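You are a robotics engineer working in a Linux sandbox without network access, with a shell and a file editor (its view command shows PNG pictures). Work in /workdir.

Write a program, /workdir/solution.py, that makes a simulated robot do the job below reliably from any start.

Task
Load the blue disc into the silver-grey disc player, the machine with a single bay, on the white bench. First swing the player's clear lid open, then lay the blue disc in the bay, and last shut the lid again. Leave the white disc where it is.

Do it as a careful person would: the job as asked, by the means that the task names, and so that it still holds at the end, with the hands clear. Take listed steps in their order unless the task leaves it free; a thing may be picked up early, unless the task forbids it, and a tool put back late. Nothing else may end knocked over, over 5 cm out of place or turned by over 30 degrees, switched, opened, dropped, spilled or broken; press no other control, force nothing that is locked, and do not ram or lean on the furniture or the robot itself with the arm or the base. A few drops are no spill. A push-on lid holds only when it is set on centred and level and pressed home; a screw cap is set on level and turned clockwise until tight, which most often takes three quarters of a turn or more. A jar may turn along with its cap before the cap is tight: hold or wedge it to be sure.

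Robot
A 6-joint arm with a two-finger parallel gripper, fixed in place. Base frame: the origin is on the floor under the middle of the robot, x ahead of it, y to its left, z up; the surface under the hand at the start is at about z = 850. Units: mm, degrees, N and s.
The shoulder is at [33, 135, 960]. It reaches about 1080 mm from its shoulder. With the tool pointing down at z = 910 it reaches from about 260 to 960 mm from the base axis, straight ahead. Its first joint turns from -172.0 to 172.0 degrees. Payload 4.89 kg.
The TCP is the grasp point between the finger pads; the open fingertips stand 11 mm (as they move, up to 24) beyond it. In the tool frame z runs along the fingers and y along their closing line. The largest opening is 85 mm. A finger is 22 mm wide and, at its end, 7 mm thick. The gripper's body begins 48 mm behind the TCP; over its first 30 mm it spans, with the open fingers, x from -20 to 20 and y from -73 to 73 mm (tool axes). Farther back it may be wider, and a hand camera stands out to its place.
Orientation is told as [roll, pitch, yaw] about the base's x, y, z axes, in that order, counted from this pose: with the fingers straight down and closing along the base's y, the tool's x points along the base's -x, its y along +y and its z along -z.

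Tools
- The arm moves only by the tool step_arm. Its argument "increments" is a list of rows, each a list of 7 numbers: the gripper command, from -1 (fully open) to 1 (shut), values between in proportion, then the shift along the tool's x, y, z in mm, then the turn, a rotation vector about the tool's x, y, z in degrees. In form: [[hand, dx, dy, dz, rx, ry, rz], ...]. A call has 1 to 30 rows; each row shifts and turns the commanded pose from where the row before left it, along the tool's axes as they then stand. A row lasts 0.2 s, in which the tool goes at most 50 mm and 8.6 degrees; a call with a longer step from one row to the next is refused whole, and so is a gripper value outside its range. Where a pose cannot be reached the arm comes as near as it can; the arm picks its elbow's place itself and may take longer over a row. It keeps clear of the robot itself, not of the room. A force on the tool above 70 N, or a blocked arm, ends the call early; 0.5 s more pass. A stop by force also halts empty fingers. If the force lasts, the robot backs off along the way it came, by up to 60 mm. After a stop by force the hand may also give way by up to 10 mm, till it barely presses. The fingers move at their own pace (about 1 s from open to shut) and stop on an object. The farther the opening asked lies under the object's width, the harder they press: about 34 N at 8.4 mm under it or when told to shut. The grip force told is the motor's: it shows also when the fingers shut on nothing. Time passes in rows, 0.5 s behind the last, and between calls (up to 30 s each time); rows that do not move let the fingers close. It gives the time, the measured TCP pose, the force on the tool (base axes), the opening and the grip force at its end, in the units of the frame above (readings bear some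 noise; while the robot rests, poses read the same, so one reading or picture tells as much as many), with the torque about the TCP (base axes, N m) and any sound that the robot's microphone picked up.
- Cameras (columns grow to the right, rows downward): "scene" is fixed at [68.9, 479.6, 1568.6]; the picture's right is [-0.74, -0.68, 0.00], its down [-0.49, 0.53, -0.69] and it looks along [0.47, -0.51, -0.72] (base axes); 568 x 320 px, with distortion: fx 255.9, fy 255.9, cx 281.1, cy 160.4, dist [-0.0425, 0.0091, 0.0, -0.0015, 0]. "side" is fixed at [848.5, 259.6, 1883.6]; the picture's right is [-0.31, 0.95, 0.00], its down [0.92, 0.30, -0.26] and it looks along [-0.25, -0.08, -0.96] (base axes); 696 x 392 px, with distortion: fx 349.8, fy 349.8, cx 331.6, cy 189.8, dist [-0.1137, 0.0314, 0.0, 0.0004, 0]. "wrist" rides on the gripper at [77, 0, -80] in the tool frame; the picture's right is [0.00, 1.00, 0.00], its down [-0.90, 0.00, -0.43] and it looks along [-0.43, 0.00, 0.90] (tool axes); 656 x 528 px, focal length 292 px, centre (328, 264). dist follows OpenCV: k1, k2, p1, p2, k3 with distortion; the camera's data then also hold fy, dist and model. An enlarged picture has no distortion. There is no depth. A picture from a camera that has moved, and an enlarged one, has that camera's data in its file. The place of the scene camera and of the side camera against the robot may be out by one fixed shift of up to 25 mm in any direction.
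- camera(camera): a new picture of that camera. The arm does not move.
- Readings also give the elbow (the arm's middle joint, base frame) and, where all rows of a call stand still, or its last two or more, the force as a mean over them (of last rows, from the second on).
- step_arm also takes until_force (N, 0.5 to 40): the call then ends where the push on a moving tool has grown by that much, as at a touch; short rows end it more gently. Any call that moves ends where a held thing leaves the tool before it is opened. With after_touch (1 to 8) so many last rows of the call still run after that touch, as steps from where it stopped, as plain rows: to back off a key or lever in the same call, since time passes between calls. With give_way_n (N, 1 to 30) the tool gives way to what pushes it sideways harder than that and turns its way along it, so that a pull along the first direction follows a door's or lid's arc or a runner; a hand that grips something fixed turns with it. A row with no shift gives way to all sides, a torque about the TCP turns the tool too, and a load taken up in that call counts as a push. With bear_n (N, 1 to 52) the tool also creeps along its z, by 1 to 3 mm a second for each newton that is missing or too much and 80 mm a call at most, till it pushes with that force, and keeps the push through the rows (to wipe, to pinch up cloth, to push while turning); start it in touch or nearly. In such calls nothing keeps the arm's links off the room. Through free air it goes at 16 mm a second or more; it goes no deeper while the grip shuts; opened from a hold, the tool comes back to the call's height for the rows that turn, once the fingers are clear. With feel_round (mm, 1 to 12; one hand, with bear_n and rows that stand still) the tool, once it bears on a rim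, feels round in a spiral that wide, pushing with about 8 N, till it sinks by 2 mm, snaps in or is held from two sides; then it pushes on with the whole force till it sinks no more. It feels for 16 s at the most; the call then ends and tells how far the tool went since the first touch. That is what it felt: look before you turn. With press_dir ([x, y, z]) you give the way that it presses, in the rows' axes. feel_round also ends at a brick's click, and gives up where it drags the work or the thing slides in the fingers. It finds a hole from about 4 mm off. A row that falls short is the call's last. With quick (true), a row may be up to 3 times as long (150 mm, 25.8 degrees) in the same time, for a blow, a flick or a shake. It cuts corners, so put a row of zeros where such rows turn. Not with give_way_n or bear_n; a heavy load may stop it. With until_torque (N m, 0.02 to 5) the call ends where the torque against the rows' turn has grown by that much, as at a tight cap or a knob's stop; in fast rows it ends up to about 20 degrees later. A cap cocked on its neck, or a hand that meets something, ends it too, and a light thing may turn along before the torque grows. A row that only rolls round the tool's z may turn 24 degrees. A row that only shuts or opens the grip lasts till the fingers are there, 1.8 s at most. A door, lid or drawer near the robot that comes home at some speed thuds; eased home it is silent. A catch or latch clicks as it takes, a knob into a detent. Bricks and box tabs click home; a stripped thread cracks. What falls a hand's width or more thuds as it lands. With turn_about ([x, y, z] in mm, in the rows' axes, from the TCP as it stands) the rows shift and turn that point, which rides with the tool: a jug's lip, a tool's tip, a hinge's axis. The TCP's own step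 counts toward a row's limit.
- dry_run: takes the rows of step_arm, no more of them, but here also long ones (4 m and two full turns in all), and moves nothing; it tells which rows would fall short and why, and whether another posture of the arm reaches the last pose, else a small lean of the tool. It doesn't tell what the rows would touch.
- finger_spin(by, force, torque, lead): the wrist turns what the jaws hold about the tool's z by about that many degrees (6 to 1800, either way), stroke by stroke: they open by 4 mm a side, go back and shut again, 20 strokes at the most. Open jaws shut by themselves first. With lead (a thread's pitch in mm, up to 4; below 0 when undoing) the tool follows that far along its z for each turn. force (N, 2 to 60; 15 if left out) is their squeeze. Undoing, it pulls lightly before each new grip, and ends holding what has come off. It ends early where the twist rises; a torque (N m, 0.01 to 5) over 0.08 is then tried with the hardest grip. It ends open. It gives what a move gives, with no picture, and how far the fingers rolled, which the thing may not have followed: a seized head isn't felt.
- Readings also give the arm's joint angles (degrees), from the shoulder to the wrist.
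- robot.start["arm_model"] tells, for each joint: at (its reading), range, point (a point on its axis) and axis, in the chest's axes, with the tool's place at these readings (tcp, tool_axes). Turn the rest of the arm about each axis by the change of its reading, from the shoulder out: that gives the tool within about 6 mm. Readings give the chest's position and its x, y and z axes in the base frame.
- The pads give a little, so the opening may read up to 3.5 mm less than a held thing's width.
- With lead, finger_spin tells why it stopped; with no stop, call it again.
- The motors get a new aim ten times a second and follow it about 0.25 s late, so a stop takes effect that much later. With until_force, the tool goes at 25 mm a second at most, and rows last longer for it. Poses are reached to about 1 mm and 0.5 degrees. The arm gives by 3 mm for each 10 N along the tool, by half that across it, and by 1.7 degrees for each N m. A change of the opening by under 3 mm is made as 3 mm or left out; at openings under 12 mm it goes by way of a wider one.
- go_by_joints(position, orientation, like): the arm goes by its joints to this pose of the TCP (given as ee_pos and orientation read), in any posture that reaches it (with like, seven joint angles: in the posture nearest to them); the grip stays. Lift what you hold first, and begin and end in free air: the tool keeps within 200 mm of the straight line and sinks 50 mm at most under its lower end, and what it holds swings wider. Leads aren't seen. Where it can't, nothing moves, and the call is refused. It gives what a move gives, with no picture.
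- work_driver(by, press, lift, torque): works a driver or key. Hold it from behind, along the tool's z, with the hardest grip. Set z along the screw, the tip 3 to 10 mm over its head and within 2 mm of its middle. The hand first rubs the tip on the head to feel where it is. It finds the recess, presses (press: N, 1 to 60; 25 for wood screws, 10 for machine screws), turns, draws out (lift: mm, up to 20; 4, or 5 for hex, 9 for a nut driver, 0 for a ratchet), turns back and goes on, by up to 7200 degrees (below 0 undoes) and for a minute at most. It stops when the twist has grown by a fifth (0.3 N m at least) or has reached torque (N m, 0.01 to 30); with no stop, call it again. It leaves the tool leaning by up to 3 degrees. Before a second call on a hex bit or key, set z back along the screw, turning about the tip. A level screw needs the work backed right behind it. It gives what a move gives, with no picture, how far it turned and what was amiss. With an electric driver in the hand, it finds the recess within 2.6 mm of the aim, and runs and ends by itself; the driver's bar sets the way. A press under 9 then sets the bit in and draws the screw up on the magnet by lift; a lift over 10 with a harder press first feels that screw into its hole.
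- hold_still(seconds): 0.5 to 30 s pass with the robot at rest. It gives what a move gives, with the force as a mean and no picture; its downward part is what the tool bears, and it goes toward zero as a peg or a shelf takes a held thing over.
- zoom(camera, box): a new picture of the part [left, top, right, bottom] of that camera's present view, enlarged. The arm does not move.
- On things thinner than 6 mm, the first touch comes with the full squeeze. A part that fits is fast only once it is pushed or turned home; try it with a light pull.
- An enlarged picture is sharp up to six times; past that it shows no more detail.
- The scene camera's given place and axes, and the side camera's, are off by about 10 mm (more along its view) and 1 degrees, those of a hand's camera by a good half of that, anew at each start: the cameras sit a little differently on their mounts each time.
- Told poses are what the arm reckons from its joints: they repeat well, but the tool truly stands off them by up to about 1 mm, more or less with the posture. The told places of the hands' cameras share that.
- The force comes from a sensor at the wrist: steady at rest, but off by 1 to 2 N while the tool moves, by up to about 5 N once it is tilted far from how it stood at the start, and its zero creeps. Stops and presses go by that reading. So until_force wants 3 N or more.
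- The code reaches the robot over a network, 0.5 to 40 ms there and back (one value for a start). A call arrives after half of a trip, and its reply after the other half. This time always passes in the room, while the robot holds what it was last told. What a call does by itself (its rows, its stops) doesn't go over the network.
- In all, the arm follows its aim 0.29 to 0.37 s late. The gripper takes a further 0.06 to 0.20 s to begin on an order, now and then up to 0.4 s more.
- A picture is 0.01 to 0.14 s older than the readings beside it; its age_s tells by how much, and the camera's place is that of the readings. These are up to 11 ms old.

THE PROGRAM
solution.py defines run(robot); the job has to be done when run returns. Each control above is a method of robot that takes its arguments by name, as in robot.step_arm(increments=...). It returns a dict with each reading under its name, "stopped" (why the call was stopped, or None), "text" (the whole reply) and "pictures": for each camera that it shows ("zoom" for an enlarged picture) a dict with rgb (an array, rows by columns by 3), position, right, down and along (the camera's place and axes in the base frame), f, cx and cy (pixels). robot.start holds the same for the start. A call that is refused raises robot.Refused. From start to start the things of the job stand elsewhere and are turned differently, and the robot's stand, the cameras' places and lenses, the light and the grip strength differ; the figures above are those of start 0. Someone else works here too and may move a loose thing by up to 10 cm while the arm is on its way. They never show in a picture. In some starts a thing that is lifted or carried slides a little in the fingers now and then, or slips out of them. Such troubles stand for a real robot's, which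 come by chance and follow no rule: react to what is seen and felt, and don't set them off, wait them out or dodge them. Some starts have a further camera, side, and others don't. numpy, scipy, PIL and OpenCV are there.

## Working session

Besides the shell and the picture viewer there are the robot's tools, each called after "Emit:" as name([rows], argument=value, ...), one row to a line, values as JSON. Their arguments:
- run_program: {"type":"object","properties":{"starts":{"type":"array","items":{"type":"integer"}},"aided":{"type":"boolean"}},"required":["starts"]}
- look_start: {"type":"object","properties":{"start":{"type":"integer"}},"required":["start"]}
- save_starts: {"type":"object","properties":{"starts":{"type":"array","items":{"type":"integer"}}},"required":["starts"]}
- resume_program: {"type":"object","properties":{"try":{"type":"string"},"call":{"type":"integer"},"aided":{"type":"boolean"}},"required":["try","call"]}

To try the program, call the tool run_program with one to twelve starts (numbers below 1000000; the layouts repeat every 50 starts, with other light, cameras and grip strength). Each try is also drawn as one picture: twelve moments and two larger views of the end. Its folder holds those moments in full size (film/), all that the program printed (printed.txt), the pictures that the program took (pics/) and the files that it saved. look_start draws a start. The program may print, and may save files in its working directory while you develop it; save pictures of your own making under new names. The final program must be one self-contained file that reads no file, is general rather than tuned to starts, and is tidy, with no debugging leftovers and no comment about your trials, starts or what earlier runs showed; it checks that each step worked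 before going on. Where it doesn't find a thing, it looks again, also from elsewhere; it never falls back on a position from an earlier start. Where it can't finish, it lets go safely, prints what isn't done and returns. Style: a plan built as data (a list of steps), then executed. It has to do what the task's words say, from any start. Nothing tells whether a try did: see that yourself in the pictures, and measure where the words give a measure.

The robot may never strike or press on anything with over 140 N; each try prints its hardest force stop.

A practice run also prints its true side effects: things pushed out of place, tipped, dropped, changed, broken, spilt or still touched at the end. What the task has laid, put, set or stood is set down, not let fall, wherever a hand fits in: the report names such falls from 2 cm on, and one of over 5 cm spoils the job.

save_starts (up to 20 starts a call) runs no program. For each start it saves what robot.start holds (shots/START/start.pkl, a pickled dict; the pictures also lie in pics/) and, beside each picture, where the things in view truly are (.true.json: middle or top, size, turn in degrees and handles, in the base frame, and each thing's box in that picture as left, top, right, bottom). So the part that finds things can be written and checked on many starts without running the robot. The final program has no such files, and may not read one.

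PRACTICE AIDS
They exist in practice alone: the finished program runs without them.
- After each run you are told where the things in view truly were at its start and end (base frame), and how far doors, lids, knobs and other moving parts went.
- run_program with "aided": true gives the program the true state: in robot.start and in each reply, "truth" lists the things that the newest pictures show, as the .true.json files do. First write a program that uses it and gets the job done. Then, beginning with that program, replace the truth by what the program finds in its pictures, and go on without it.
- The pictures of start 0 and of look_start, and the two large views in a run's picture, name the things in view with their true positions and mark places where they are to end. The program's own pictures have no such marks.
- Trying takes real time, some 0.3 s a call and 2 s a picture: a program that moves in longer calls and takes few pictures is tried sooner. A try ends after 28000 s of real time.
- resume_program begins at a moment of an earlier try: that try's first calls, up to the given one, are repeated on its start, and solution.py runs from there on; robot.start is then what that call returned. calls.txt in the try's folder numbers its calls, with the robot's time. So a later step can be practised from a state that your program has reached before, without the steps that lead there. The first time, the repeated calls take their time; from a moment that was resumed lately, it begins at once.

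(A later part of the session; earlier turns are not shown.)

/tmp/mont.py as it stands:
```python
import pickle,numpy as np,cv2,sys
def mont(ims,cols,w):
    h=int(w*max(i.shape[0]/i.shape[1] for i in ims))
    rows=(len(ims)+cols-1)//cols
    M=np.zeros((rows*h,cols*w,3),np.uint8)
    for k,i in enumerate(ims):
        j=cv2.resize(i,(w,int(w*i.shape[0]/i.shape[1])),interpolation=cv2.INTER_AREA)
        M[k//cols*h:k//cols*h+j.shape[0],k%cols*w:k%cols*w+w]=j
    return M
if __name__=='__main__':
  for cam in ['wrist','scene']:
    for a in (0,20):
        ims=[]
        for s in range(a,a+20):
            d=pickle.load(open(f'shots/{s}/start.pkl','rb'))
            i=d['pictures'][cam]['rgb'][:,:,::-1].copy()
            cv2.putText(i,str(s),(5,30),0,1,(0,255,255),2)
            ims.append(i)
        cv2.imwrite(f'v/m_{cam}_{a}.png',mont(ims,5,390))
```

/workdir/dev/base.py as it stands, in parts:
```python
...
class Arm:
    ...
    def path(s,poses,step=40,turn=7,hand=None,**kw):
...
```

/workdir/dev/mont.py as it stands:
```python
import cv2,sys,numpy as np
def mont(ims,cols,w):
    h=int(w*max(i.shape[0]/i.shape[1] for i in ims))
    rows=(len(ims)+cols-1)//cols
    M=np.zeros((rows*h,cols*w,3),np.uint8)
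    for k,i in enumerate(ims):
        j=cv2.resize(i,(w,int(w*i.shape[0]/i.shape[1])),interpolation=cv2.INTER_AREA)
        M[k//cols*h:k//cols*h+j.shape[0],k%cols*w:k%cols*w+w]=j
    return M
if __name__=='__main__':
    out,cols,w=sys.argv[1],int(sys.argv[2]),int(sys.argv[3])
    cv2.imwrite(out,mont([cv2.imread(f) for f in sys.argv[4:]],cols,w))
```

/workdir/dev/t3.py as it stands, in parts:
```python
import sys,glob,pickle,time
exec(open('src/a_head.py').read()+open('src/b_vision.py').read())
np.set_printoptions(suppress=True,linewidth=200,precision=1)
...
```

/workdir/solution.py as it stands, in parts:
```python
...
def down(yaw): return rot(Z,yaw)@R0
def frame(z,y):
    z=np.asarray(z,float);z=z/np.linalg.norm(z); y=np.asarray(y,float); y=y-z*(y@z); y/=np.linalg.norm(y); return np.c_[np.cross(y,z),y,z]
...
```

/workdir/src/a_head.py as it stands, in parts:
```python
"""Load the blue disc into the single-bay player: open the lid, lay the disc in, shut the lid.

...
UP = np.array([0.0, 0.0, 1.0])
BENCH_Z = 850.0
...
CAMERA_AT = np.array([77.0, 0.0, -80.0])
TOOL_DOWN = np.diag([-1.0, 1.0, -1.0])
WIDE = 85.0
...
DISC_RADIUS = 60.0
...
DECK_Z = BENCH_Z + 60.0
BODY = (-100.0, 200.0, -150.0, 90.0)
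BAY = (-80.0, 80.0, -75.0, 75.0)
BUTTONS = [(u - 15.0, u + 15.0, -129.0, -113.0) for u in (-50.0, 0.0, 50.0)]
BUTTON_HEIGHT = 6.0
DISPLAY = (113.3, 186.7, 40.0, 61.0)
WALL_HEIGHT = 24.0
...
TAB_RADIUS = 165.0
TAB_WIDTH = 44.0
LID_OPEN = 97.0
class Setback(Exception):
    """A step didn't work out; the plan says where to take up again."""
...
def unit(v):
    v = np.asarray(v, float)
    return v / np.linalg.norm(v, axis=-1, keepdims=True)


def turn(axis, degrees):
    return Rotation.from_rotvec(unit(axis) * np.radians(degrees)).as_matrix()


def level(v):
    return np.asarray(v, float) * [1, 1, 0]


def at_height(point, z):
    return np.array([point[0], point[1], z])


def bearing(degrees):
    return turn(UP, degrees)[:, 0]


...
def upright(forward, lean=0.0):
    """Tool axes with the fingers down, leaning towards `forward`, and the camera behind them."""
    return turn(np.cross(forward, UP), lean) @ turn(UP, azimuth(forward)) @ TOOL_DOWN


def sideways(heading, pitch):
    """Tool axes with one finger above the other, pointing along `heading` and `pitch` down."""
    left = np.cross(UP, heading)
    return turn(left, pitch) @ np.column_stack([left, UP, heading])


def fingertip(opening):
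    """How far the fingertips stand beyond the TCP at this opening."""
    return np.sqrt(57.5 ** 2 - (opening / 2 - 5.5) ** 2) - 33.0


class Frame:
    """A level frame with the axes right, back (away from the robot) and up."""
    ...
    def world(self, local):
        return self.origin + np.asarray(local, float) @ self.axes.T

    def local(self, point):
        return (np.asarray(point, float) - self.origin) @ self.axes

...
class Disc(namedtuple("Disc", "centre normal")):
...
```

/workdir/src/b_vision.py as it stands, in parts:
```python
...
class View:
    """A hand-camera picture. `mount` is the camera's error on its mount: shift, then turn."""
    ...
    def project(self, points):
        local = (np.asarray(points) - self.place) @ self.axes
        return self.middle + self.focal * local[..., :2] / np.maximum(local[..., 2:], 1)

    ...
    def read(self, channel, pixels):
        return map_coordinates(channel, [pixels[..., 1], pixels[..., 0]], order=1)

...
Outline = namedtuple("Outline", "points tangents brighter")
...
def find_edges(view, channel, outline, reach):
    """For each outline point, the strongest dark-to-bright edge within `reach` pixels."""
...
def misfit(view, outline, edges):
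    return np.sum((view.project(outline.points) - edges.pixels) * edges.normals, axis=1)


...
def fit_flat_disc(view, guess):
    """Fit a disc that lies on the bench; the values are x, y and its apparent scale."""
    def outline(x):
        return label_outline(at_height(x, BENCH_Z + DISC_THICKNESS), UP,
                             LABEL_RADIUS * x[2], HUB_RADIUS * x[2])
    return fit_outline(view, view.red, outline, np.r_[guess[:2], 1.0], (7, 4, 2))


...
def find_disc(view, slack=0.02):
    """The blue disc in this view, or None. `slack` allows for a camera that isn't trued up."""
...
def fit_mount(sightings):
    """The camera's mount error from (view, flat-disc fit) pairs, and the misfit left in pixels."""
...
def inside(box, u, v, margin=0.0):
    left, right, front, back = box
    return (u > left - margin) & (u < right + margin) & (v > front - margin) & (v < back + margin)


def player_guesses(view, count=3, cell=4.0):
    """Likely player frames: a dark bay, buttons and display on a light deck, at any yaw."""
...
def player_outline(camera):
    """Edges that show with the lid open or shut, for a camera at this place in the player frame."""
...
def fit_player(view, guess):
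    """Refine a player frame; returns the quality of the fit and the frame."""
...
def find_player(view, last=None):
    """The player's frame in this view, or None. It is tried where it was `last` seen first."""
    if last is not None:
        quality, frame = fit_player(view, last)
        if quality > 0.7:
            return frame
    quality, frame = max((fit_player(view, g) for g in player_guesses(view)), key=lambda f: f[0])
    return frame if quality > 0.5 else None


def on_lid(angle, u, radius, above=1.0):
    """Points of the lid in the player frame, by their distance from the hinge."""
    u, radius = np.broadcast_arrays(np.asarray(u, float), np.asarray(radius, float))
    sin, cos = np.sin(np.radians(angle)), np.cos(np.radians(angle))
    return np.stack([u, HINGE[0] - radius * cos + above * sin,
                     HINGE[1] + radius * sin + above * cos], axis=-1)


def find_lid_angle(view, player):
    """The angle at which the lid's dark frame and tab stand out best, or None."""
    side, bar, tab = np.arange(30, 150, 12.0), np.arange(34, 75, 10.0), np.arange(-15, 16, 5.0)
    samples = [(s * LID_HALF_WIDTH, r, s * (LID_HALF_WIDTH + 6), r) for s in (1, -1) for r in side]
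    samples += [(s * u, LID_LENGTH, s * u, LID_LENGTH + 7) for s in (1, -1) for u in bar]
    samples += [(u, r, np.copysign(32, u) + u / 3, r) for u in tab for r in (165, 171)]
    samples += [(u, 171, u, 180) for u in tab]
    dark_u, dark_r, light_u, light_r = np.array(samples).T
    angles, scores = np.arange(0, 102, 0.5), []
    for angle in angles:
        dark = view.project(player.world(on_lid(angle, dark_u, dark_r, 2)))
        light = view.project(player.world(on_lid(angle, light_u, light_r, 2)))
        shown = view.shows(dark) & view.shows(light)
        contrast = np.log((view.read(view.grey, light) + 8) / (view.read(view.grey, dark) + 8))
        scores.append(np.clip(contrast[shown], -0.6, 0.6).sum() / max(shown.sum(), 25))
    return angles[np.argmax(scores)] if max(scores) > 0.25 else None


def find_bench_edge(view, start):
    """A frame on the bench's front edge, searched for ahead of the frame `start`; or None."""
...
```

```bash
cd /workdir && python3 - <<'E'
import re
s=open('src/b_vision.py').read()
s=s.replace('''    quality, frame = max((fit_player(view, g) for g in player_guesses(view)), key=lambda f: f[0])
    return frame if quality > 0.5 else None''','''    quality, frame = max((fit_player(view, g) for g in player_guesses(view)), key=lambda f: f[0])
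    return frame if quality > 0.35 else None''')
open('src/b_vision.py','w').write(s)
E
cat > src/c_hand.py <<'E'
# ---------------------------------------------------------------- moving

class Hand:
    """Takes the tool through poses, each a (position, axes) pair in the base frame."""

    def __init__(self, robot):
        self.robot = robot
        self.opening = WIDE
        self.note(robot.start)
        self.aim = self.tcp

    def note(self, reply):
        self.reply = reply
        axes = Rotation.from_euler("xyz", reply["orientation"], degrees=True).as_matrix()
        self.tcp = np.array(reply["ee_pos"], float), axes @ TOOL_DOWN
        self.gap = reply["finger_gap"]
        return reply

    def row(self, shift=(0, 0, 0), spin=(0, 0, 0)):
        return [float(x) for x in (1 - 2 * self.opening / WIDE, *shift, *spin)]

    def rows_through(self, poses, step, swing):
        rows = []
        place, axes = self.aim
        for goal, goal_axes in poses:
            spin = Rotation.from_matrix(axes.T @ goal_axes).as_rotvec(degrees=True)
            count = int(np.ceil(max(np.linalg.norm(goal - place) / step,
                                    np.linalg.norm(spin) / swing, 1e-6)))
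            for _ in range(count):
                rows.append(self.row(axes.T @ (goal - place) / count, spin / count))
                axes = axes @ Rotation.from_rotvec(spin / count, degrees=True).as_matrix()
            place = goal
        return rows

    def travel(self, poses, step=45, swing=8, guard=None):
        """Returns why the arm stopped on the way, or None."""
        rows = self.rows_through(poses, step, swing)
        options = {"until_force": guard} if guard else {}
        for first in range(0, len(rows), 30):
            reply = self.note(self.robot.step_arm(increments=rows[first:first + 30], **options))
            if reply["stopped"]:
                self.aim = self.tcp
                return reply["stopped"]
        self.aim = poses[-1]
        if np.linalg.norm(self.aim[0] - self.tcp[0]) > 10:
            self.aim = self.tcp
            return "the arm fell short of its aim"
        return None

    def move(self, *poses, opening=None, **pace):
        if opening is not None:
            self.opening = opening
        trouble = self.travel(poses, **pace)
        if trouble:
            raise Setback(trouble)

    def shifted(self, offset):
        return self.aim[0] + offset, self.aim[1]

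    def touch(self, offset):
        """Feel along `offset`; returns whether something was met."""
        return self.travel([self.shifted(offset)], step=2, guard=4) is not None

    def grip(self, opening):
        self.opening = opening
        self.note(self.robot.step_arm(increments=[self.row()] * 3))

    def withdraw(self):
        """Back out along the fingers, then rise clear with the fingers pointing steeply down."""
        pointing = self.aim[1][:, 2]
        place, axes = self.shifted(-60 * pointing)
        poses = [(place, axes)]
        pitch = np.degrees(np.arcsin(np.clip(-pointing[2], -1, 1)))
        if pitch < 70:
            axes = turn(np.cross(UP, pointing), 70 - pitch) @ axes
        poses.append((at_height(place, max(place[2], DECK_Z + 140)), axes))
        self.travel(poses, step=30)

    def picture(self, mount):
        self.note(self.robot.step_arm(increments=[self.row()]))
        picture = self.robot.camera(camera="wrist")["pictures"]["wrist"]
        return View(picture, self.tcp, self.gap, mount)


E
cat > src/d_job.py <<'E'
# ---------------------------------------------------------------- the job

# Camera stations for a search, as (bearing, distance from the base axis, height, lean).
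LOOKOUTS = [(10, 400, 1380, 22), (-25, 400, 1380, 15), (10, 330, 1380, 0), (45, 400, 1380, 15),
            (-10, 480, 1300, 30), (-60, 400, 1380, 15)]
# Views of the disc that true up the camera, as (turn of the hand, height, shift to the left).
CALIBRATION_VIEWS = [(0, 300, 0), (90, 280, 0), (90, 160, 0), (0, 160, 90), (0, 160, -90),
                     (-90, 160, 0), (-90, 280, 0)]
# Stretch of the edge, to the right of the robot, where the arm can take the disc with a level hand.
PINCH_STRETCH = (330.0, 620.0)
EDGE_MARGIN = 16.0
PINCH_HEADING = 22.0
PINCH_DEPTH = 30.0
# The disc goes in over the bay's front right corner, where the hand has the most room.
LAY_HEADING = 47.0
CARRY_PITCH = 28.0
CLEARANCE = 14.0
SEAT_HEIGHT = 9.0


class Job:
    def __init__(self, robot):
        self.hand = Hand(robot)
        self.mount = np.zeros(6)
        self.player = self.edge = self.disc = None
        self.lid_angle = None
        self.depth = None

    # ---- looking

    def look(self, place, forward, lean, opening=WIDE):
        axes = upright(forward, lean)
        self.hand.move((place - axes @ CAMERA_AT, axes), opening=opening)
        return self.hand.picture(self.mount)

    def look_round(self):
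        for towards, distance, height, lean in LOOKOUTS:
            yield self.look(at_height(distance * bearing(towards), height), bearing(towards), lean)

    def look_at_player(self):
        """Measure the player and its lid from close by, and return the view."""
        for shift in (0, -40, 40, 0):
            station = self.player.world([10 + shift, -180, 272])
            view = self.look(station, self.player.back, 22)
            seen = find_player(view, self.player)
            if seen is not None:
                moved = np.linalg.norm(seen.world([0, 0, 272]) - self.player.world([0, 0, 272]))
                self.player = seen
                self.lid_angle = find_lid_angle(view, seen)
                if moved < 25 and self.lid_angle is not None:
                    return view
        raise Setback("the player and its lid can't be made out")

    def look_at_disc(self):
        """Measure the disc from close by, searching for it if it isn't where it was last."""
        def close_view():
            if self.disc.on_bench:
                station = self.disc.centre - 40 * self.player.back + 240 * UP
                return self.look(station, self.player.back, 2, opening=0)
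            return self.look_at_player()

        def wide_views():
            for u in (0, 200, -150):
                yield self.look(self.player.world([u, -340, 380]), self.player.back, 4)
            yield self.look_at_player()
            yield from self.look_round()

        for _ in range(4):
            seen = find_disc(close_view())
            if seen is None:
                seen = next(filter(None, map(find_disc, wide_views())), None)
                if seen is None:
                    break
            elif seen.on_bench == self.disc.on_bench:
                self.disc = seen
                return
            self.disc = seen
        raise Setback("the blue disc isn't to be seen")

    def confirm_disc(self):
        """Check from where the hand is that the disc still lies where it was measured."""
        fit = fit_flat_disc(self.hand.picture(self.mount), self.disc.centre)
        if fit.quality < 0.25 or np.linalg.norm(fit.values[:2] - self.disc.centre[:2]) > 5:
            raise Setback("the disc is no longer where it was")

    # ---- states

    def disc_in_bay(self):
        u, v, height = self.player.local(self.disc.centre)
        return inside(BAY, u, v, 4 - DISC_RADIUS) and 0 < height < 18 and self.disc.tilt < 16

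    def disc_seated(self):
        offset = self.player.local(self.disc.centre) - SEAT_HEIGHT * UP
        return np.linalg.norm(offset) < 5 and self.disc.tilt < 3

    def holding_disc(self):
        return self.depth is not None and 0.5 < self.hand.gap < 4

    # ---- steps

    def find_things(self):
        self.player = self.disc = None
        for view in self.look_round():
            self.player = self.player or find_player(view)
            self.disc = self.disc or find_disc(view, slack=0.1)
            if self.player and self.disc:
                return
        raise Setback("the %s isn't to be seen" % ("blue disc" if self.player else "player"))

    def true_up_camera(self):
        outward = unit(level(self.disc.centre))
        sightings = []
        for spin, height, aside in CALIBRATION_VIEWS:
            place = self.disc.centre + height * UP + aside * np.cross(UP, outward)
            self.hand.move((place, upright(turn(UP, spin) @ outward)), opening=WIDE)
            view = self.hand.picture(self.mount)
            seen = find_disc(view, slack=0.1)
            if seen is not None:
                sightings.append((view, fit_flat_disc(view, seen.centre)))
        if len(sightings) < len(CALIBRATION_VIEWS) - 1:
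            raise Setback("the disc went out of sight")
        mount, misfit_left = fit_mount(sightings)
        if misfit_left > 0.8:
            raise Setback("the views of the disc don't agree")
        self.mount = mount

    def find_edge(self):
        self.look_at_player()
        start = Frame(at_height(self.player.world([50, BODY[2] - 30, 0]), BENCH_Z), self.player.yaw)
        for inset in (140, 60, 220):
            view = self.look(start.world([0, -inset, 400]), start.back, -16)
            self.edge = find_bench_edge(view, start)
            if self.edge is not None:
                return
        raise Setback("the bench's front edge isn't to be seen")

    def swing_lid(self, angles):
        """Take the lid by the sides of its tab and lead it round the hinge through `angles`."""
        def at_tab(angle, short=0.0, above=0.0):
            axes = upright(self.player.back, 50 - 0.08 * angle)
            tip = self.player.world(on_lid(angle, 0, TAB_RADIUS)) + above * UP
            return tip - axes[:, 2] * (fingertip(TAB_WIDTH) + short), axes

        hand = self.hand
        hand.move(at_tab(angles[0], 60, 20), at_tab(angles[0], 30), opening=TAB_WIDTH + 20)
        hand.move(at_tab(angles[0]), step=8, guard=6)
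        hand.grip(TAB_WIDTH - 5)
        if not TAB_WIDTH - 3 < hand.gap < TAB_WIDTH + 4:
            raise Setback("the fingers missed the lid's tab")
        hand.travel([at_tab(angle) for angle in angles[1:]], guard=15)
        hand.grip(TAB_WIDTH + 20)
        hand.move(hand.shifted(-70 * hand.aim[1][:, 2]))
        self.look_at_player()

    def open_lid(self):
        self.look_at_player()
        if self.lid_angle < 88:
            self.swing_lid(np.r_[np.arange(self.lid_angle, LID_OPEN - 2, 4), LID_OPEN])
        if self.lid_angle < 88:
            raise Setback("the lid isn't open")

    def slide_disc(self, spot, shift):
        """Press on the disc at `spot` with the shut fingertips and slide it along by `shift`."""
        hand = self.hand
        hand.move((spot + UP * (fingertip(0) + 10), upright(self.player.back)), opening=0)
        if not hand.touch(-18 * UP):
            raise Setback("the fingers didn't meet the disc")
        self.confirm_disc()
        hand.move(hand.shifted(-3.3 * UP), hand.shifted(shift - 3.3 * UP), step=6)
        hand.move(hand.shifted(25 * UP))
        self.disc = Disc(self.disc.centre + shift, UP)

    def bring_disc_to_edge(self):
        edge = self.edge
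        robot_u, player_u = edge.local([0, 0, 0])[0], edge.local(self.player.origin)[0]
        low = np.clip(player_u - 50, *(robot_u + np.array(PINCH_STRETCH)))
        high = np.clip(player_u + 190, *(robot_u + np.array(PINCH_STRETCH)))
        for _ in range(8):
            self.look_at_disc()
            if self.disc_in_bay():
                return
            if not self.disc.on_bench:
                raise Setback("the disc doesn't lie flat on the bench")
            u, v, _ = edge.local(self.disc.centre)
            if not low - 20 < u < high + 20:
                shift = (np.clip(u, low, high) - u) * edge.right
            elif abs(v - EDGE_MARGIN) > 6:
                shift = (EDGE_MARGIN - v) * edge.back
            else:
                return
            self.slide_disc(self.disc.centre + 25 * edge.back, shift)
        raise Setback("the disc doesn't follow the fingers")

    def pick_up_disc(self):
        if self.disc_in_bay():
            return
        hand, heading = self.hand, self.edge.heading(PINCH_HEADING)
        inset = self.edge.local(self.disc.centre)[1]
        depth = min(PINCH_DEPTH, DISC_RADIUS - (inset + 10) / np.cos(np.radians(PINCH_HEADING)))
        grasp = self.disc.centre - heading * (DISC_RADIUS - depth + fingertip(0)) - 0.3 * UP
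        hand.move((grasp - 30 * heading + 190 * UP, sideways(heading, 80)),
                  (grasp - 55 * heading + 100 * UP, sideways(heading, 30)), opening=25)
        self.confirm_disc()
        hand.move((grasp - 55 * heading, sideways(heading, 0)))
        hand.move((grasp, sideways(heading, 0)), step=8, guard=5)
        hand.grip(0)
        self.depth = depth
        if not self.holding_disc():
            raise Setback("the fingers shut on nothing")

    def holding(self, far_rim, heading, pitch=CARRY_PITCH):
        """The tool pose that puts the far rim of the held disc at this point."""
        axes = sideways(heading, pitch)
        return far_rim - axes[:, 2] * (2 * DISC_RADIUS - self.depth + fingertip(0)), axes

    def before_player(self):
        """Where the held disc's far rim is over the free bench just ahead of the player."""
        return at_height(self.player.world([-20, BODY[2] - 42, 0]), BENCH_Z + CLEARANCE)

    def lay_down(self, far_rim, heading):
        """Set the far rim down, loosen, lower the near rim on the lower finger and slip it out."""
        def resting(tilt, pitch, opening, drawn):
            near_rim = far_rim - 2 * DISC_RADIUS * sideways(heading, tilt)[:, 2]
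            axes = sideways(heading, pitch)
            return near_rim + axes @ [0, opening / 2, self.depth - drawn - fingertip(opening)], axes

        hand = self.hand
        hand.travel([self.holding(far_rim, heading)], step=5, guard=4)
        if hand.aim[0][2] > self.holding(far_rim, heading)[0][2] + 8 or not self.holding_disc():
            raise Setback("the disc didn't come down where it should")
        hand.move(resting(CARRY_PITCH, CARRY_PITCH, 13, 0), opening=15)
        hand.grip(15)
        hand.move(resting(24, 40, 15, 4), step=5, swing=3, guard=5)
        hand.move(resting(24, 40, 20, 4), opening=22)
        hand.move(resting(19, 45, 22, 10), resting(13, 50, 22, 12), step=3, swing=3, guard=5)
        hand.move(hand.shifted(-22 * hand.aim[1][:, 2] - 2 * heading), step=3)
        hand.move(hand.shifted(-50 * hand.aim[1][:, 2]), step=20)
        self.depth = None

    def lay_disc_in_bay(self):
        if self.disc_in_bay():
            return
        hand, heading = self.hand, self.player.heading(LAY_HEADING)
        picked = self.edge.heading(PINCH_HEADING)
        start = self.disc.centre + DISC_RADIUS * picked + CLEARANCE * UP
        goal = self.player.origin + 57 * heading + UP
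        over_wall = DECK_Z + WALL_HEIGHT + CLEARANCE
        hand.move(self.holding(start, picked, 3), self.holding(start, picked),
                  self.holding(self.before_player(), heading), step=30, swing=6)
        self.disc = Disc(at_height(self.before_player() - 53 * heading, BENCH_Z), UP)
        hand.move(self.holding(at_height(self.before_player(), over_wall), heading),
                  self.holding(at_height(goal, over_wall), heading),
                  self.holding(goal + 12 * UP, heading), step=30)
        self.lay_down(goal, heading)
        self.disc = Disc(self.player.world([0, 0, SEAT_HEIGHT]), UP)

    def seat_disc(self):
        """Slide the disc, with a finger on each side of its hole, till it drops onto the spindle."""
        hand = self.hand
        for _ in range(5):
            self.look_at_disc()
            if self.disc_seated():
                return
            if not self.disc_in_bay():
                raise Setback("the disc isn't in the bay")
            over_hole = at_height(self.disc.centre, DECK_Z + WALL_HEIGHT + fingertip(24))
            axes = upright(self.player.back)
            hand.move((over_hole + 60 * UP, axes), (over_hole, axes), opening=24, step=30)
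            if hand.touch(-20 * UP):
                to_spindle = level(self.player.origin - self.disc.centre)
                hand.move(hand.shifted(-1.5 * UP), hand.shifted(to_spindle - 1.5 * UP), step=2)
            hand.move(hand.shifted(50 * UP))
        raise Setback("the disc doesn't settle on the spindle")

    def shut_lid(self):
        self.look_at_player()
        if self.lid_angle > 1.5:
            self.swing_lid(np.r_[np.arange(self.lid_angle, 4, -4), 3, 1.5, 0, -1]
                           if self.lid_angle > 4 else np.array([self.lid_angle, 0, -1.5]))
        if self.lid_angle > 1.5:
            raise Setback("the lid isn't shut")

    def check_result(self):
        self.look_at_disc()
        if not self.disc_seated():
            raise Setback("the disc isn't on the spindle")

    def let_go(self):
        """Leave the hand empty and in free air, with a held disc set down on the bench."""
        hand = self.hand
        if self.holding_disc():
            heading, spot = self.player.heading(LAY_HEADING), self.before_player()
            over_wall = DECK_Z + WALL_HEIGHT + CLEARANCE
            hand.travel([hand.shifted(40 * UP), self.holding(at_height(spot, over_wall), heading),
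                         self.holding(spot, heading)], step=30)
            try:
                self.lay_down(at_height(spot, BENCH_Z + 1), heading)
            except Setback:
                hand.grip(22)
        elif TAB_WIDTH - 8 < hand.gap < TAB_WIDTH + 8:
            hand.grip(TAB_WIDTH + 20)
        self.depth = None
        hand.withdraw()


# ---------------------------------------------------------------- the plan

Step = namedtuple("Step", "name action tries take_up_at")

PLAN = [
    Step("find the player and the blue disc", Job.find_things, 2, Job.find_things),
    Step("true up the hand camera", Job.true_up_camera, 4, Job.find_things),
    Step("find the bench's edge", Job.find_edge, 3, Job.find_things),
    Step("open the lid", Job.open_lid, 4, Job.open_lid),
    Step("slide the disc over the edge", Job.bring_disc_to_edge, 6, Job.open_lid),
    Step("pick up the disc", Job.pick_up_disc, 5, Job.bring_disc_to_edge),
    Step("lay the disc in the bay", Job.lay_disc_in_bay, 6, Job.open_lid),
    Step("seat the disc on the spindle", Job.seat_disc, 4, Job.open_lid),
    Step("shut the lid", Job.shut_lid, 4, Job.shut_lid),
    Step("check that the disc is in place", Job.check_result, 2, Job.open_lid),
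]


def run(robot):
    job = Job(robot)
    actions = [step.action for step in PLAN]
    setbacks = Counter()
    index = 0
    while index < len(PLAN):
        step = PLAN[index]
        try:
            step.action(job)
            index += 1
        except (Setback, robot.Refused) as reason:
            print(f"Could not {step.name}: {reason}")
            job.let_go()
            setbacks[step.name] += 1
            if setbacks[step.name] >= step.tries:
                print("Not done: " + "; ".join(s.name for s in PLAN[index:]))
                return
            index = actions.index(step.take_up_at)
    print("The blue disc is in the player and the lid is shut.")
E
cat > dev/log.py <<'E'


# ================= dev logging (not part of the final program)
import pickle as _pk
_S={'n':0,'T':{}}
_U=np.array([1,-1,0])/2**.5; _V=np.array([1,1,0])/2**.5
def _b(p): p=np.asarray(p,float); return np.round([p@_U,p@_V,p[2]],1)
def _picture(self,mount):
    self.note(self.robot.step_arm(increments=[self.row()]))
    d=self.robot.camera(camera="wrist"); p=dict(d["pictures"]["wrist"])
    _S['T']={t['name']:t for t in d.get('truth') or []}
    p.update(truth=d.get('truth'),tp=self.tcp[0],tR=self.tcp[1],gap=self.gap,mount=mount)
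    ok,jp=cv2.imencode('.png',p['rgb']); q=dict(p); q['rgb']=jp
    _S['n']+=1; _pk.dump(q,open('w%03d.pkl'%_S['n'],'wb'))
    return View(p,self.tcp,self.gap,mount)
Hand.picture=_picture
_LOG=[]
def _wrap(name,after):
    f=getattr(Job,name)
    def g(self,*a,**k):
        r=f(self,*a,**k); after(self); return r
    setattr(Job,name,g)
def _lp(j):
    T=_S['T']; s='w%d lid %s'%(_S['n'],j.lid_angle)
    if 'player bay' in T: s+=' (%s) err %s'%(T.get('player lid',{}).get('now'),_b(j.player.origin-T['player bay']['top'])[:2])
    _LOG.append(s)
def _ld(j):
    T=_S['T']; s='w%d disc %s tilt %.1f'%(_S['n'],j.player.local(j.disc.centre).round(1),j.disc.tilt)
    if 'master disc' in T: s+=' err %s'%_b(j.disc.centre-T['master disc']['centre'])
    _LOG.append(s)
    if not j.disc.on_bench and not j.disc_seated(): print(s)
_wrap('look_at_player',_lp); _wrap('look_at_disc',_ld)
_wrap('true_up_camera',lambda j:_LOG.append('mount %s'%j.mount.round(1)))
_wrap('find_edge',lambda j:_LOG.append('edge %.1f %.1f'%(j.player.local(j.edge.origin)[1],j.edge.yaw)))
_lg=Job.let_go
def _let_go(j):
    _LOG.append('SETBACK t=%s tcp %s gap %s'%(j.hand.reply['time_s'],_b(j.hand.tcp[0]),j.hand.gap))
    print('   t',j.hand.reply['time_s'],'tcp',j.player and j.player.local(j.hand.tcp[0]).round()); _lg(j)
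Job.let_go=_let_go
_run=run
def run(robot):
    try: _run(robot)
    finally: open('log.txt','w').write('\n'.join(_LOG)+'\n')
E
cat > mk.sh <<'E'
#!/bin/bash
cd /workdir; cat src/a_head.py src/b_vision.py src/c_hand.py src/d_job.py > solution.py
[ "$1" = final ] || cat dev/log.py $1 >> solution.py
python3 -c "import ast;ast.parse(open('solution.py').read())"
E
chmod +x mk.sh; ./mk.sh
```

```text
(no output)
```

Emit:
run_program(starts=[8,9], aided=true)

```text
start 8: the program ran to its end; ended at 186 s after 126 calls; force stops 0; side effects: none; picture: runs/014_start8/film.png
truly, at the start (base frame, mm): player lid middle [800.0, 234.0, 936.0], turned to -0.0 degrees (shut 0.0, open 100.0); master disc middle [439.0, 93.0, 851.0], turned 170.0 degrees; player bay top [803.0, 237.0, 910.0], turned -45.0 degrees
truly, at the end (base frame, mm): player lid middle [800.0, 234.0, 936.0], turned to -0.0 degrees (shut 0.0, open 100.0); master disc middle [803.0, 237.0, 919.0], turned -155.0 degrees; player bay top [803.0, 237.0, 910.0], turned -45.0 degrees; player skip button middle [716.0, 151.0, 913.0], slid to -0.0 (shut 0.0, open 3.0); player stop button middle [752.0, 115.0, 913.0], slid to -0.0 (shut 0.0, open 3.0); player play button middle [681.0, 186.0, 913.0], slid to -0.0 (shut 0.0, open 3.0); disc player middle [817.0, 180.0, 891.0], turned -45.0 degrees; player power switch middle [907.0, 139.0, 916.0], slid to -0.0 (shut 0.0, open 14.0); player mains cord middle [946.0, 285.0, 876.0]; copier start button middle [520.0, 336.0, 928.0], slid to -0.0 (shut 0.0, open 3.0); disc copy lid middle [598.0, 438.0, 951.0], turned to -0.0 degrees (shut 0.0, open 100.0); player mains plug middle [1033.0, 290.0, 905.0], turned -45.0 degrees
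truly, parts that move: player lid turns from 0 (shut) to 100 (open) degrees: -0 at the start, -0 to 93.8 on the way, -0 at the end; copier start button slides from 0 (shut) to 3 (open) mm: -0 at the start, -0 to -0 on the way, -0 at the end; player play button slides from 0 (shut) to 3 (open) mm: -0 at the start, -0 to -0 on the way, -0 at the end; player skip button slides from 0 (shut) to 3 (open) mm: -0 at the start, -0 to -0 on the way, -0 at the end; player stop button slides from 0 (shut) to 3 (open) mm: -0 at the start, -0 to -0 on the way, -0 at the end; disc copy lid turns from 0 (shut) to 100 (open) degrees: -0 at the start, -0 to -0 on the way, -0 at the end; store bench second drawer slides from 0 (shut) to 360 (open) mm: 0 at the start, 0 to 0 on the way, 0 at the end; copier power switch slides from 0 (shut) to 14 (open) mm: 0 at the start, 0 to 0 on the way, 0 at the end
w23 disc [-15.4   5.1  10.6] tilt 9.9 err [-0.3  0.1 -0.4]
w24 disc [-5.5  2.1 10.6] tilt 10.4 err [-0.8  0.3 -0.4]
The blue disc is in the player and the lid is shut.

start 9: the program ran to its end; ended at 158 s after 106 calls; force stops 0; side effects: none; picture: runs/014_start9/film.png
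truly, at the start (base frame, mm): player lid middle [835.0, 270.0, 936.0], turned to -0.0 degrees (shut 0.0, open 100.0); master disc middle [807.0, -135.0, 851.0], turned -153.0 degrees; player bay top [838.0, 273.0, 910.0], turned -45.0 degrees
truly, at the end (base frame, mm): player lid middle [835.0, 270.0, 936.0], turned to -0.0 degrees (shut 0.0, open 100.0); master disc middle [839.0, 273.0, 919.0], turned -126.0 degrees; player bay top [838.0, 273.0, 910.0], turned -45.0 degrees; player skip button middle [752.0, 186.0, 913.0], slid to -0.0 (shut 0.0, open 3.0); player stop button middle [787.0, 151.0, 913.0], slid to -0.0 (shut 0.0, open 3.0); player play button middle [716.0, 222.0, 913.0], slid to -0.0 (shut 0.0, open 3.0); disc player middle [852.0, 216.0, 891.0], turned -45.0 degrees; player power switch middle [943.0, 175.0, 916.0], slid to -0.0 (shut 0.0, open 14.0); player mains cord middle [981.0, 321.0, 876.0]; copier start button middle [555.0, 371.0, 928.0], slid to -0.0 (shut 0.0, open 3.0); disc copy lid middle [633.0, 474.0, 951.0], turned to -0.0 degrees (shut 0.0, open 100.0); player mains plug middle [1068.0, 326.0, 905.0], turned -45.0 degrees
truly, parts that move: player lid turns from 0 (shut) to 100 (open) degrees: -0 at the start, -0 to 92.6 on the way, -0 at the end; player stop button slides from 0 (shut) to 3 (open) mm: -0 at the start, -0 to -0 on the way, -0 at the end; player skip button slides from 0 (shut) to 3 (open) mm: -0 at the start, -0 to -0 on the way, -0 at the end; player play button slides from 0 (shut) to 3 (open) mm: -0 at the start, -0 to -0 on the way, -0 at the end; player power switch slides from 0 (shut) to 14 (open) mm: 0 at the start, 0 to 0 on the way, -0 at the end; store bench third drawer slides from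 0 (shut) to 360 (open) mm: 0 at the start, 0 to 0 on the way, 0 at the end; store bench second drawer slides from 0 (shut) to 360 (open) mm: 0 at the start, 0 to 0 on the way, 0 at the end; copier start button slides from 0 (shut) to 3 (open) mm: -0 at the start, -0 to -0 on the way, -0 at the end
The blue disc is in the player and the lid is shut.
```

```bash
cd /workdir && cat runs/014_start8/log.txt; echo; cat runs/014_start9/log.txt; cat > dev/wv.py <<'E'
import sys,pickle,cv2
sys.path.insert(0,'/workdir/dev')
from mont import mont
d,cols,w=sys.argv[1],int(sys.argv[2]),int(sys.argv[3])
ims=[]
for a in sys.argv[4:]:
    dd=d
    if ':' in a: dd,a=a.split(':')
    p=pickle.load(open('/workdir/runs/%s/w%03d.pkl'%(dd,int(a)),'rb')); im=cv2.imdecode(p['rgb'],1)[:,:,::-1].copy()
    cv2.putText(im,dd[4:]+':'+a,(5,515),0,0.8,(0,255,255),2); ims.append(im)
cv2.imwrite('/workdir/v/a.png',mont(ims,cols,w))
E
python3 dev/wv.py 014_start8 4 440 1 2 10 11 13 14 15 16 20 21 22 23
```

```text
w11 lid 1.0 (-0.0) err [-0.6 -1.2]
w13 lid 1.0 (-0.0) err [-0.5 -1.5]
w14 lid 93.0 (93.7) err [-0.6 -1.2]
w15 disc [-154.2 -358.8  -58.8] tilt 0.0 err [ 0.2 -0.6  0.2]
w17 disc [ -55.3 -355.8  -58.8] tilt 0.0 err [-0.6  0.2  0.2]
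w19 disc [ -52.5 -415.9  -58.8] tilt 0.0 err [-0.1  0.1  0.2]
w21 disc [ -51.6 -422.2  -58.8] tilt 0.0 err [-0.5 -0.5  0.2]
w23 lid 94.5 (93.7) err [-0.5 -0.7]
w23 disc [-15.4   5.1  10.6] tilt 9.9 err [-0.3  0.1 -0.4]
w24 lid 95.5 (93.8) err [-0.2 -1.2]
w24 disc [-5.5  2.1 10.6] tilt 10.4 err [-0.8  0.3 -0.4]
w25 lid 93.5 (93.8) err [-0.7 -1.1]
w25 disc [0.6 1.2 8.1] tilt 0.2 err [-0.1  0.  -0.9]
w26 lid 93.5 (93.8) err [-0.7 -1.1]
w27 lid 1.0 (-0.0) err [-0.2 -0.7]
w28 lid 0.5 (-0.0) err [-0.7 -1. ]
w28 disc [0.7 1.  8.4] tilt 0.2 err [ 0.   0.  -0.6]

w9 lid 2.0 (-0.0) err [-0.1 -1.5]
w11 lid 1.5 (-0.0) err [-0.6 -1.6]
w12 lid 92.0 (92.5) err [-0.2 -1.5]
w13 disc [ 266.5 -309.   -58.8] tilt 0.0 err [-0.6 -0.4  0.2]
w15 disc [ 197.1 -308.7  -58.8] tilt 0.0 err [-0.  -0.6  0.2]
w17 disc [ 199.5 -412.3  -58.8] tilt 0.0 err [ 0.1 -0.3  0.2]
w19 disc [ 199.7 -421.7  -58.8] tilt 0.0 err [-0.4 -0.6  0.2]
w21 lid 92.5 (92.6) err [-0.7 -1.3]
w21 disc [0.6 2.1 8.1] tilt 0.3 err [-0.7  0.1 -0.9]
w22 lid 92.5 (92.6) err [-0.5 -1.3]
w23 lid 1.5 (-0.0) err [-0.4 -1.2]
w24 lid 1.5 (-0.0) err [-0.4 -1.4]
w24 disc [0.7 2.  8. ] tilt 0.3 err [-0.4 -0.1 -1. ]
```

View /workdir/v/a.png

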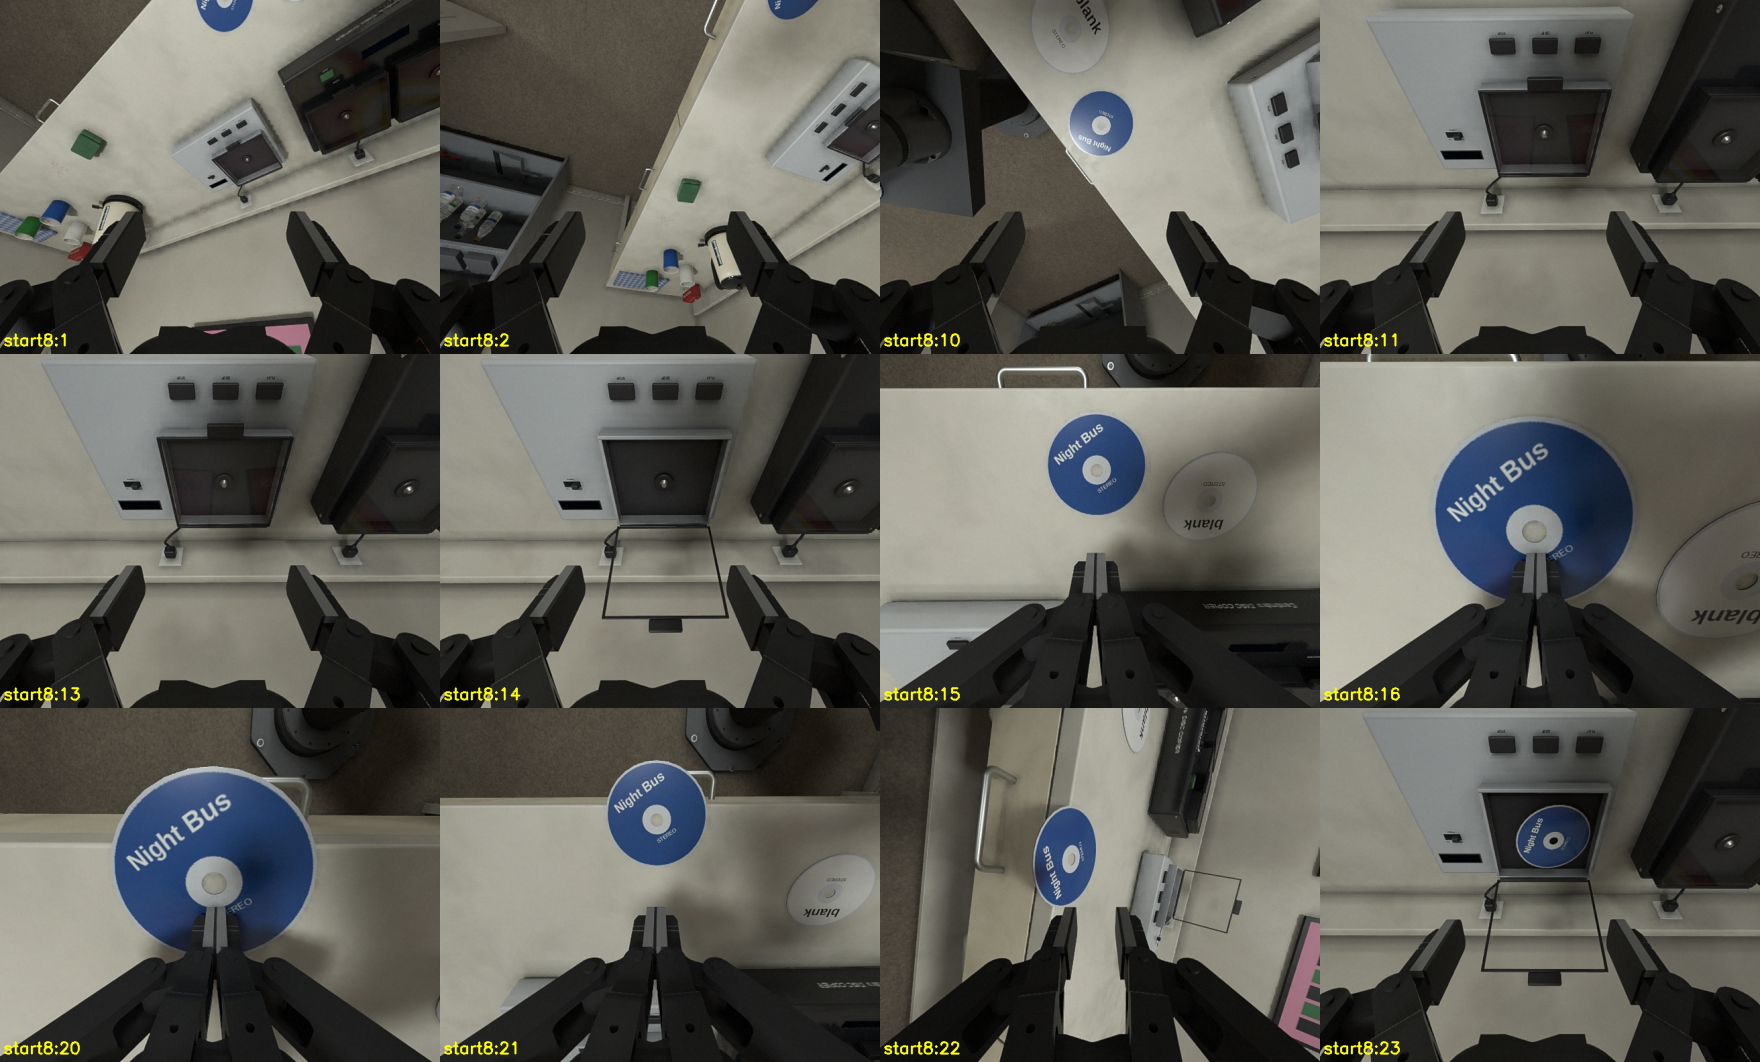

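```bash
cd /workdir && cat > dev/ld.py <<'E'
import sys,glob,pickle,time,os
exec(open('/workdir/src/a_head.py').read()+open('/workdir/src/b_vision.py').read())
np.set_printoptions(suppress=True,linewidth=200,precision=2)
U=np.array([1,-1,0])/2**.5; V=np.array([1,1,0])/2**.5
def toB(p): p=np.asarray(p,float); return np.array([p@U,p@V,p[2]])
def W(d,n,mount=None):
    p=pickle.load(open('/workdir/runs/%s/w%03d.pkl'%(d,n) if not isinstance(n,str) else n,'rb')); p['rgb']=cv2.imdecode(p['rgb'],1)
    v=View(p,(p['tp'],p['tR']),p['gap'],p['mount'] if mount is None else mount); v.T={t['name']:t for t in p['truth'] or []}; v.p=p
    return v
E
cat > dev/t4.py <<'E'
exec(open('dev/ld.py').read())
for d,ns in [('014_start8',(13,14,25,27)),('014_start9',(11,12,21,23))]:
    for n in ns:
        v=W(d,n); f=Frame(v.T['player bay']['top'],-45)
        m=player_outline(f.local(v.place)); o=Outline(f.world(m.points),m.tangents@f.axes.T,m.brighter@f.axes.T)
        e=find_edges(v,v.grey,o,3); r=-misfit(v,o,e)
        sc=np.abs(np.sum((v.project(o.points+o.brighter)-v.project(o.points))*e.normals,1))
        r=r/sc
        out=[]
        for g,sel in [('btn',m.points[:,1]<-100),('disp',m.points[:,0]>100),('floor',m.points[:,1]==75)]:
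            for b in ([0,-1],[1,0],[0,1],[-1,0]):
                k=sel&(np.abs(m.brighter[:,:2]-b).sum(1)<.1)&e.found
                if k.any(): out.append('%s%s %.1f'%(g,{(0,-1):'F',(1,0):'R',(0,1):'B',(-1,0):'L'}[tuple(b)],np.median(r[k])))
        dd=find_disc(v)
        print(d,n,' '.join(out),toB(dd.centre-f.origin) if dd else '')
E
python3 dev/t4.py; python3 - <<'E'
import pickle,cv2
p=pickle.load(open('/workdir/runs/014_start9/w011.pkl','rb')); im=cv2.imdecode(p['rgb'],1)[:,:,::-1]
cv2.imwrite('/workdir/v/a.png',cv2.resize(im[20:290,140:460],None,fx=4,fy=4,interpolation=cv2.INTER_CUBIC))
E
```

```text
014_start8 13 btnF 1.2 btnR -0.8 btnB -2.1 btnL -0.1 dispF 1.7 dispR -0.8 dispB -1.6 dispL 0.7 floorB -0.4 
014_start8 14 btnF 1.1 btnR -0.9 btnB -1.8 btnL 0.2 dispF 1.6 dispR -1.0 dispB -1.6 dispL 1.0 floorB -0.7 
014_start8 25 btnF 1.0 btnR -1.0 btnB -1.7 btnL 0.3 dispF 1.5 dispR -1.1 dispB -1.2 dispL 1.0 floorB -0.3 [-0.08  0.01  8.11]
014_start8 27 btnF 0.6 btnR -0.5 btnB -1.5 btnL -0.1 dispF 1.0 dispR -0.2 dispB -1.2 dispL 0.5 floorB -0.1 [0.37 0.18 8.61]
014_start9 11 btnF 1.4 btnR -0.9 btnB -2.2 btnL 0.0 dispF 1.4 dispR -1.1 dispB -2.0 dispL 0.8 floorB -1.3 
014_start9 12 btnF 1.3 btnR -0.5 btnB -2.1 btnL -0.3 dispF 1.4 dispR -0.6 dispB -1.6 dispL 0.2 floorB -0.8 
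014_start9 21 btnF 1.1 btnR -0.9 btnB -2.0 btnL 0.1 dispF 0.9 dispR -1.1 dispB -1.5 dispL 0.8 floorB -0.7 [-0.03  0.82  8.1 ]
014_start9 23 btnF 1.0 btnR -0.7 btnB -1.8 btnL -0.3 dispF 1.3 dispR -0.6 dispB -1.6 dispL 0.6 floorB -0.4 [0.26 0.71 8.19]
```

View /workdir/v/a.png

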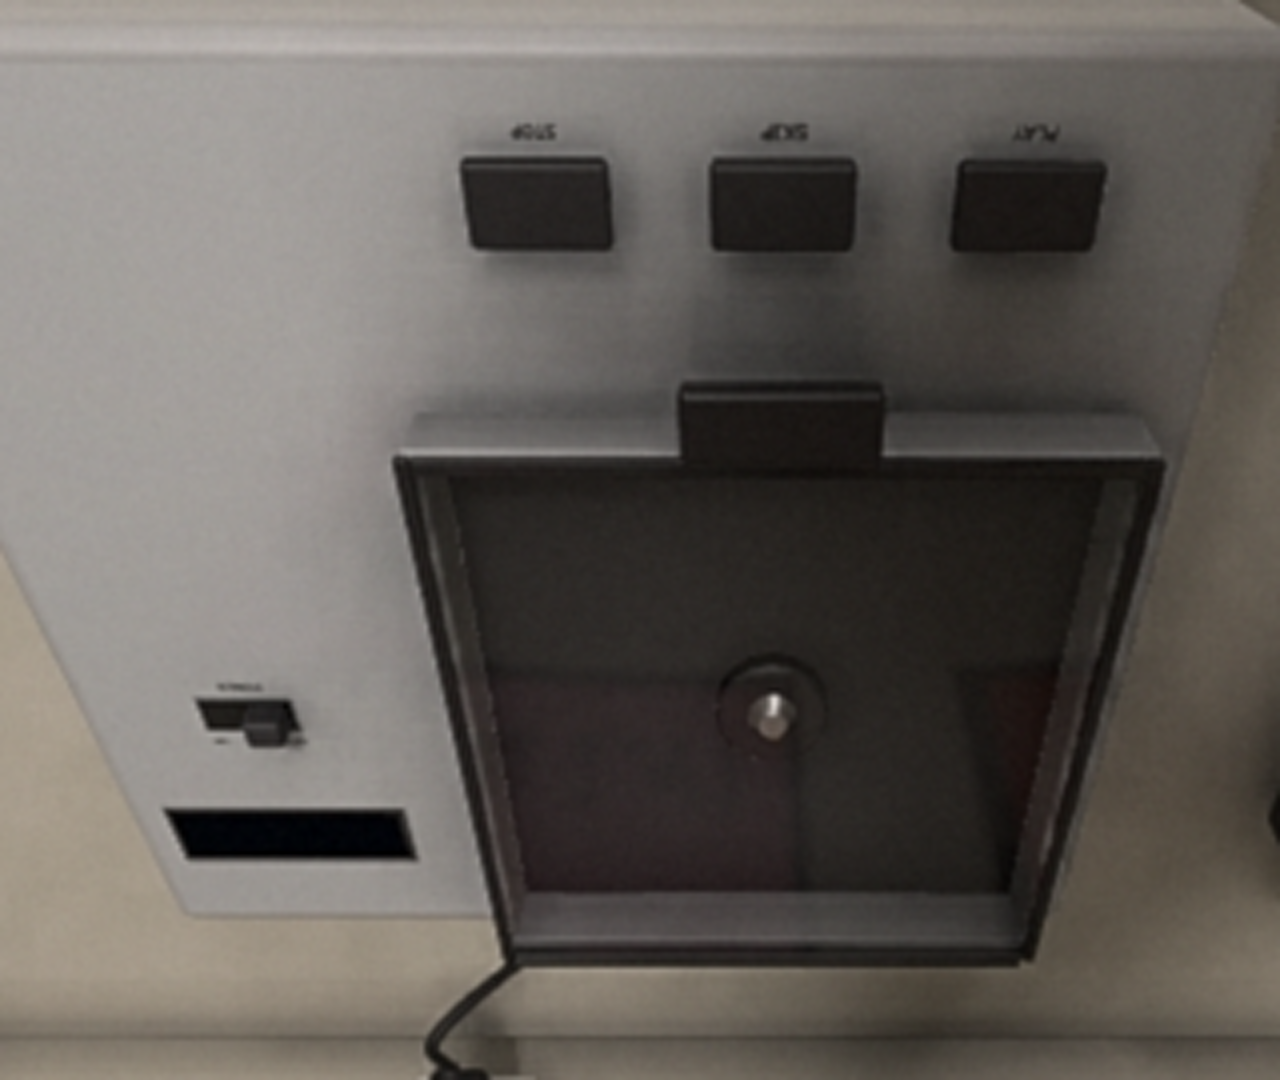

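```bash
cd /workdir && python3 - <<'E'
s=open('src/a_head.py').read()
s=s.replace("BUTTONS = [(u - 15.0, u + 15.0, -129.0, -113.0)","BUTTONS = [(u - 14.7, u + 14.7, -130.0, -114.7)").replace("DISPLAY = (113.3, 186.7, 40.0, 61.0)","DISPLAY = (113.0, 186.5, 38.8, 59.6)")
open('src/a_head.py','w').write(s)
s=open('src/b_vision.py').read()
s=s.replace('''    return angles[np.argmax(scores)] if max(scores) > 0.25 else None''','''    best = np.argmax(scores)
    if scores[best] < 0.25:
        return None
    return angles[(np.abs(angles - angles[best]) < 4) & (scores > 0.9 * scores[best])].mean()''')
s=s.replace("np.arange(0, 102, 0.5), []","np.arange(-4, 104, 0.5), []")
open('src/b_vision.py','w').write(s)
E
cat > dev/t5.py <<'E'
exec(open('dev/ld.py').read())
for d,ns in [('014_start8',(11,13,14,23,24,25,27)),('014_start9',(9,11,12,21,23))]:
    for n in ns:
        v=W(d,n); f=Frame(v.T['player bay']['top'],-45); q,g=fit_player(v,f)
        print(d,n,round(q,2),toB(g.origin-f.origin),find_lid_angle(v,g),v.T['player lid']['now'])
E
python3 dev/t5.py
```

```text
014_start8 11 1.0 [-0.48 -0.07  0.  ] 0.75 -0.0
014_start8 13 1.0 [-0.44 -0.3   0.  ] 0.5 -0.0
014_start8 14 1.0 [-0.62 -0.17  0.  ] 93.5 93.7
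014_start8 23 1.0 [-0.55  0.22  0.  ] 93.75 93.7
014_start8 24 0.99 [-0.38 -0.03  0.  ] 93.75 93.8
014_start8 25 1.0 [-0.7  -0.07  0.  ] 93.5 93.8
014_start8 27 0.98 [-0.12  0.29  0.  ] 0.5 -0.0
014_start9 9 1.0 [-0.21 -0.42  0.  ] 0.75 -0.0
014_start9 11 1.0 [-0.46 -0.5   0.  ] 1.0 -0.0
014_start9 12 1.0 [-0.17 -0.31  0.  ] 92.75 92.5
014_start9 21 1.0 [-0.57 -0.17  0.  ] 93.0 92.6
014_start9 23 1.0 [-0.33 -0.06  0.  ] 1.0 -0.0
```

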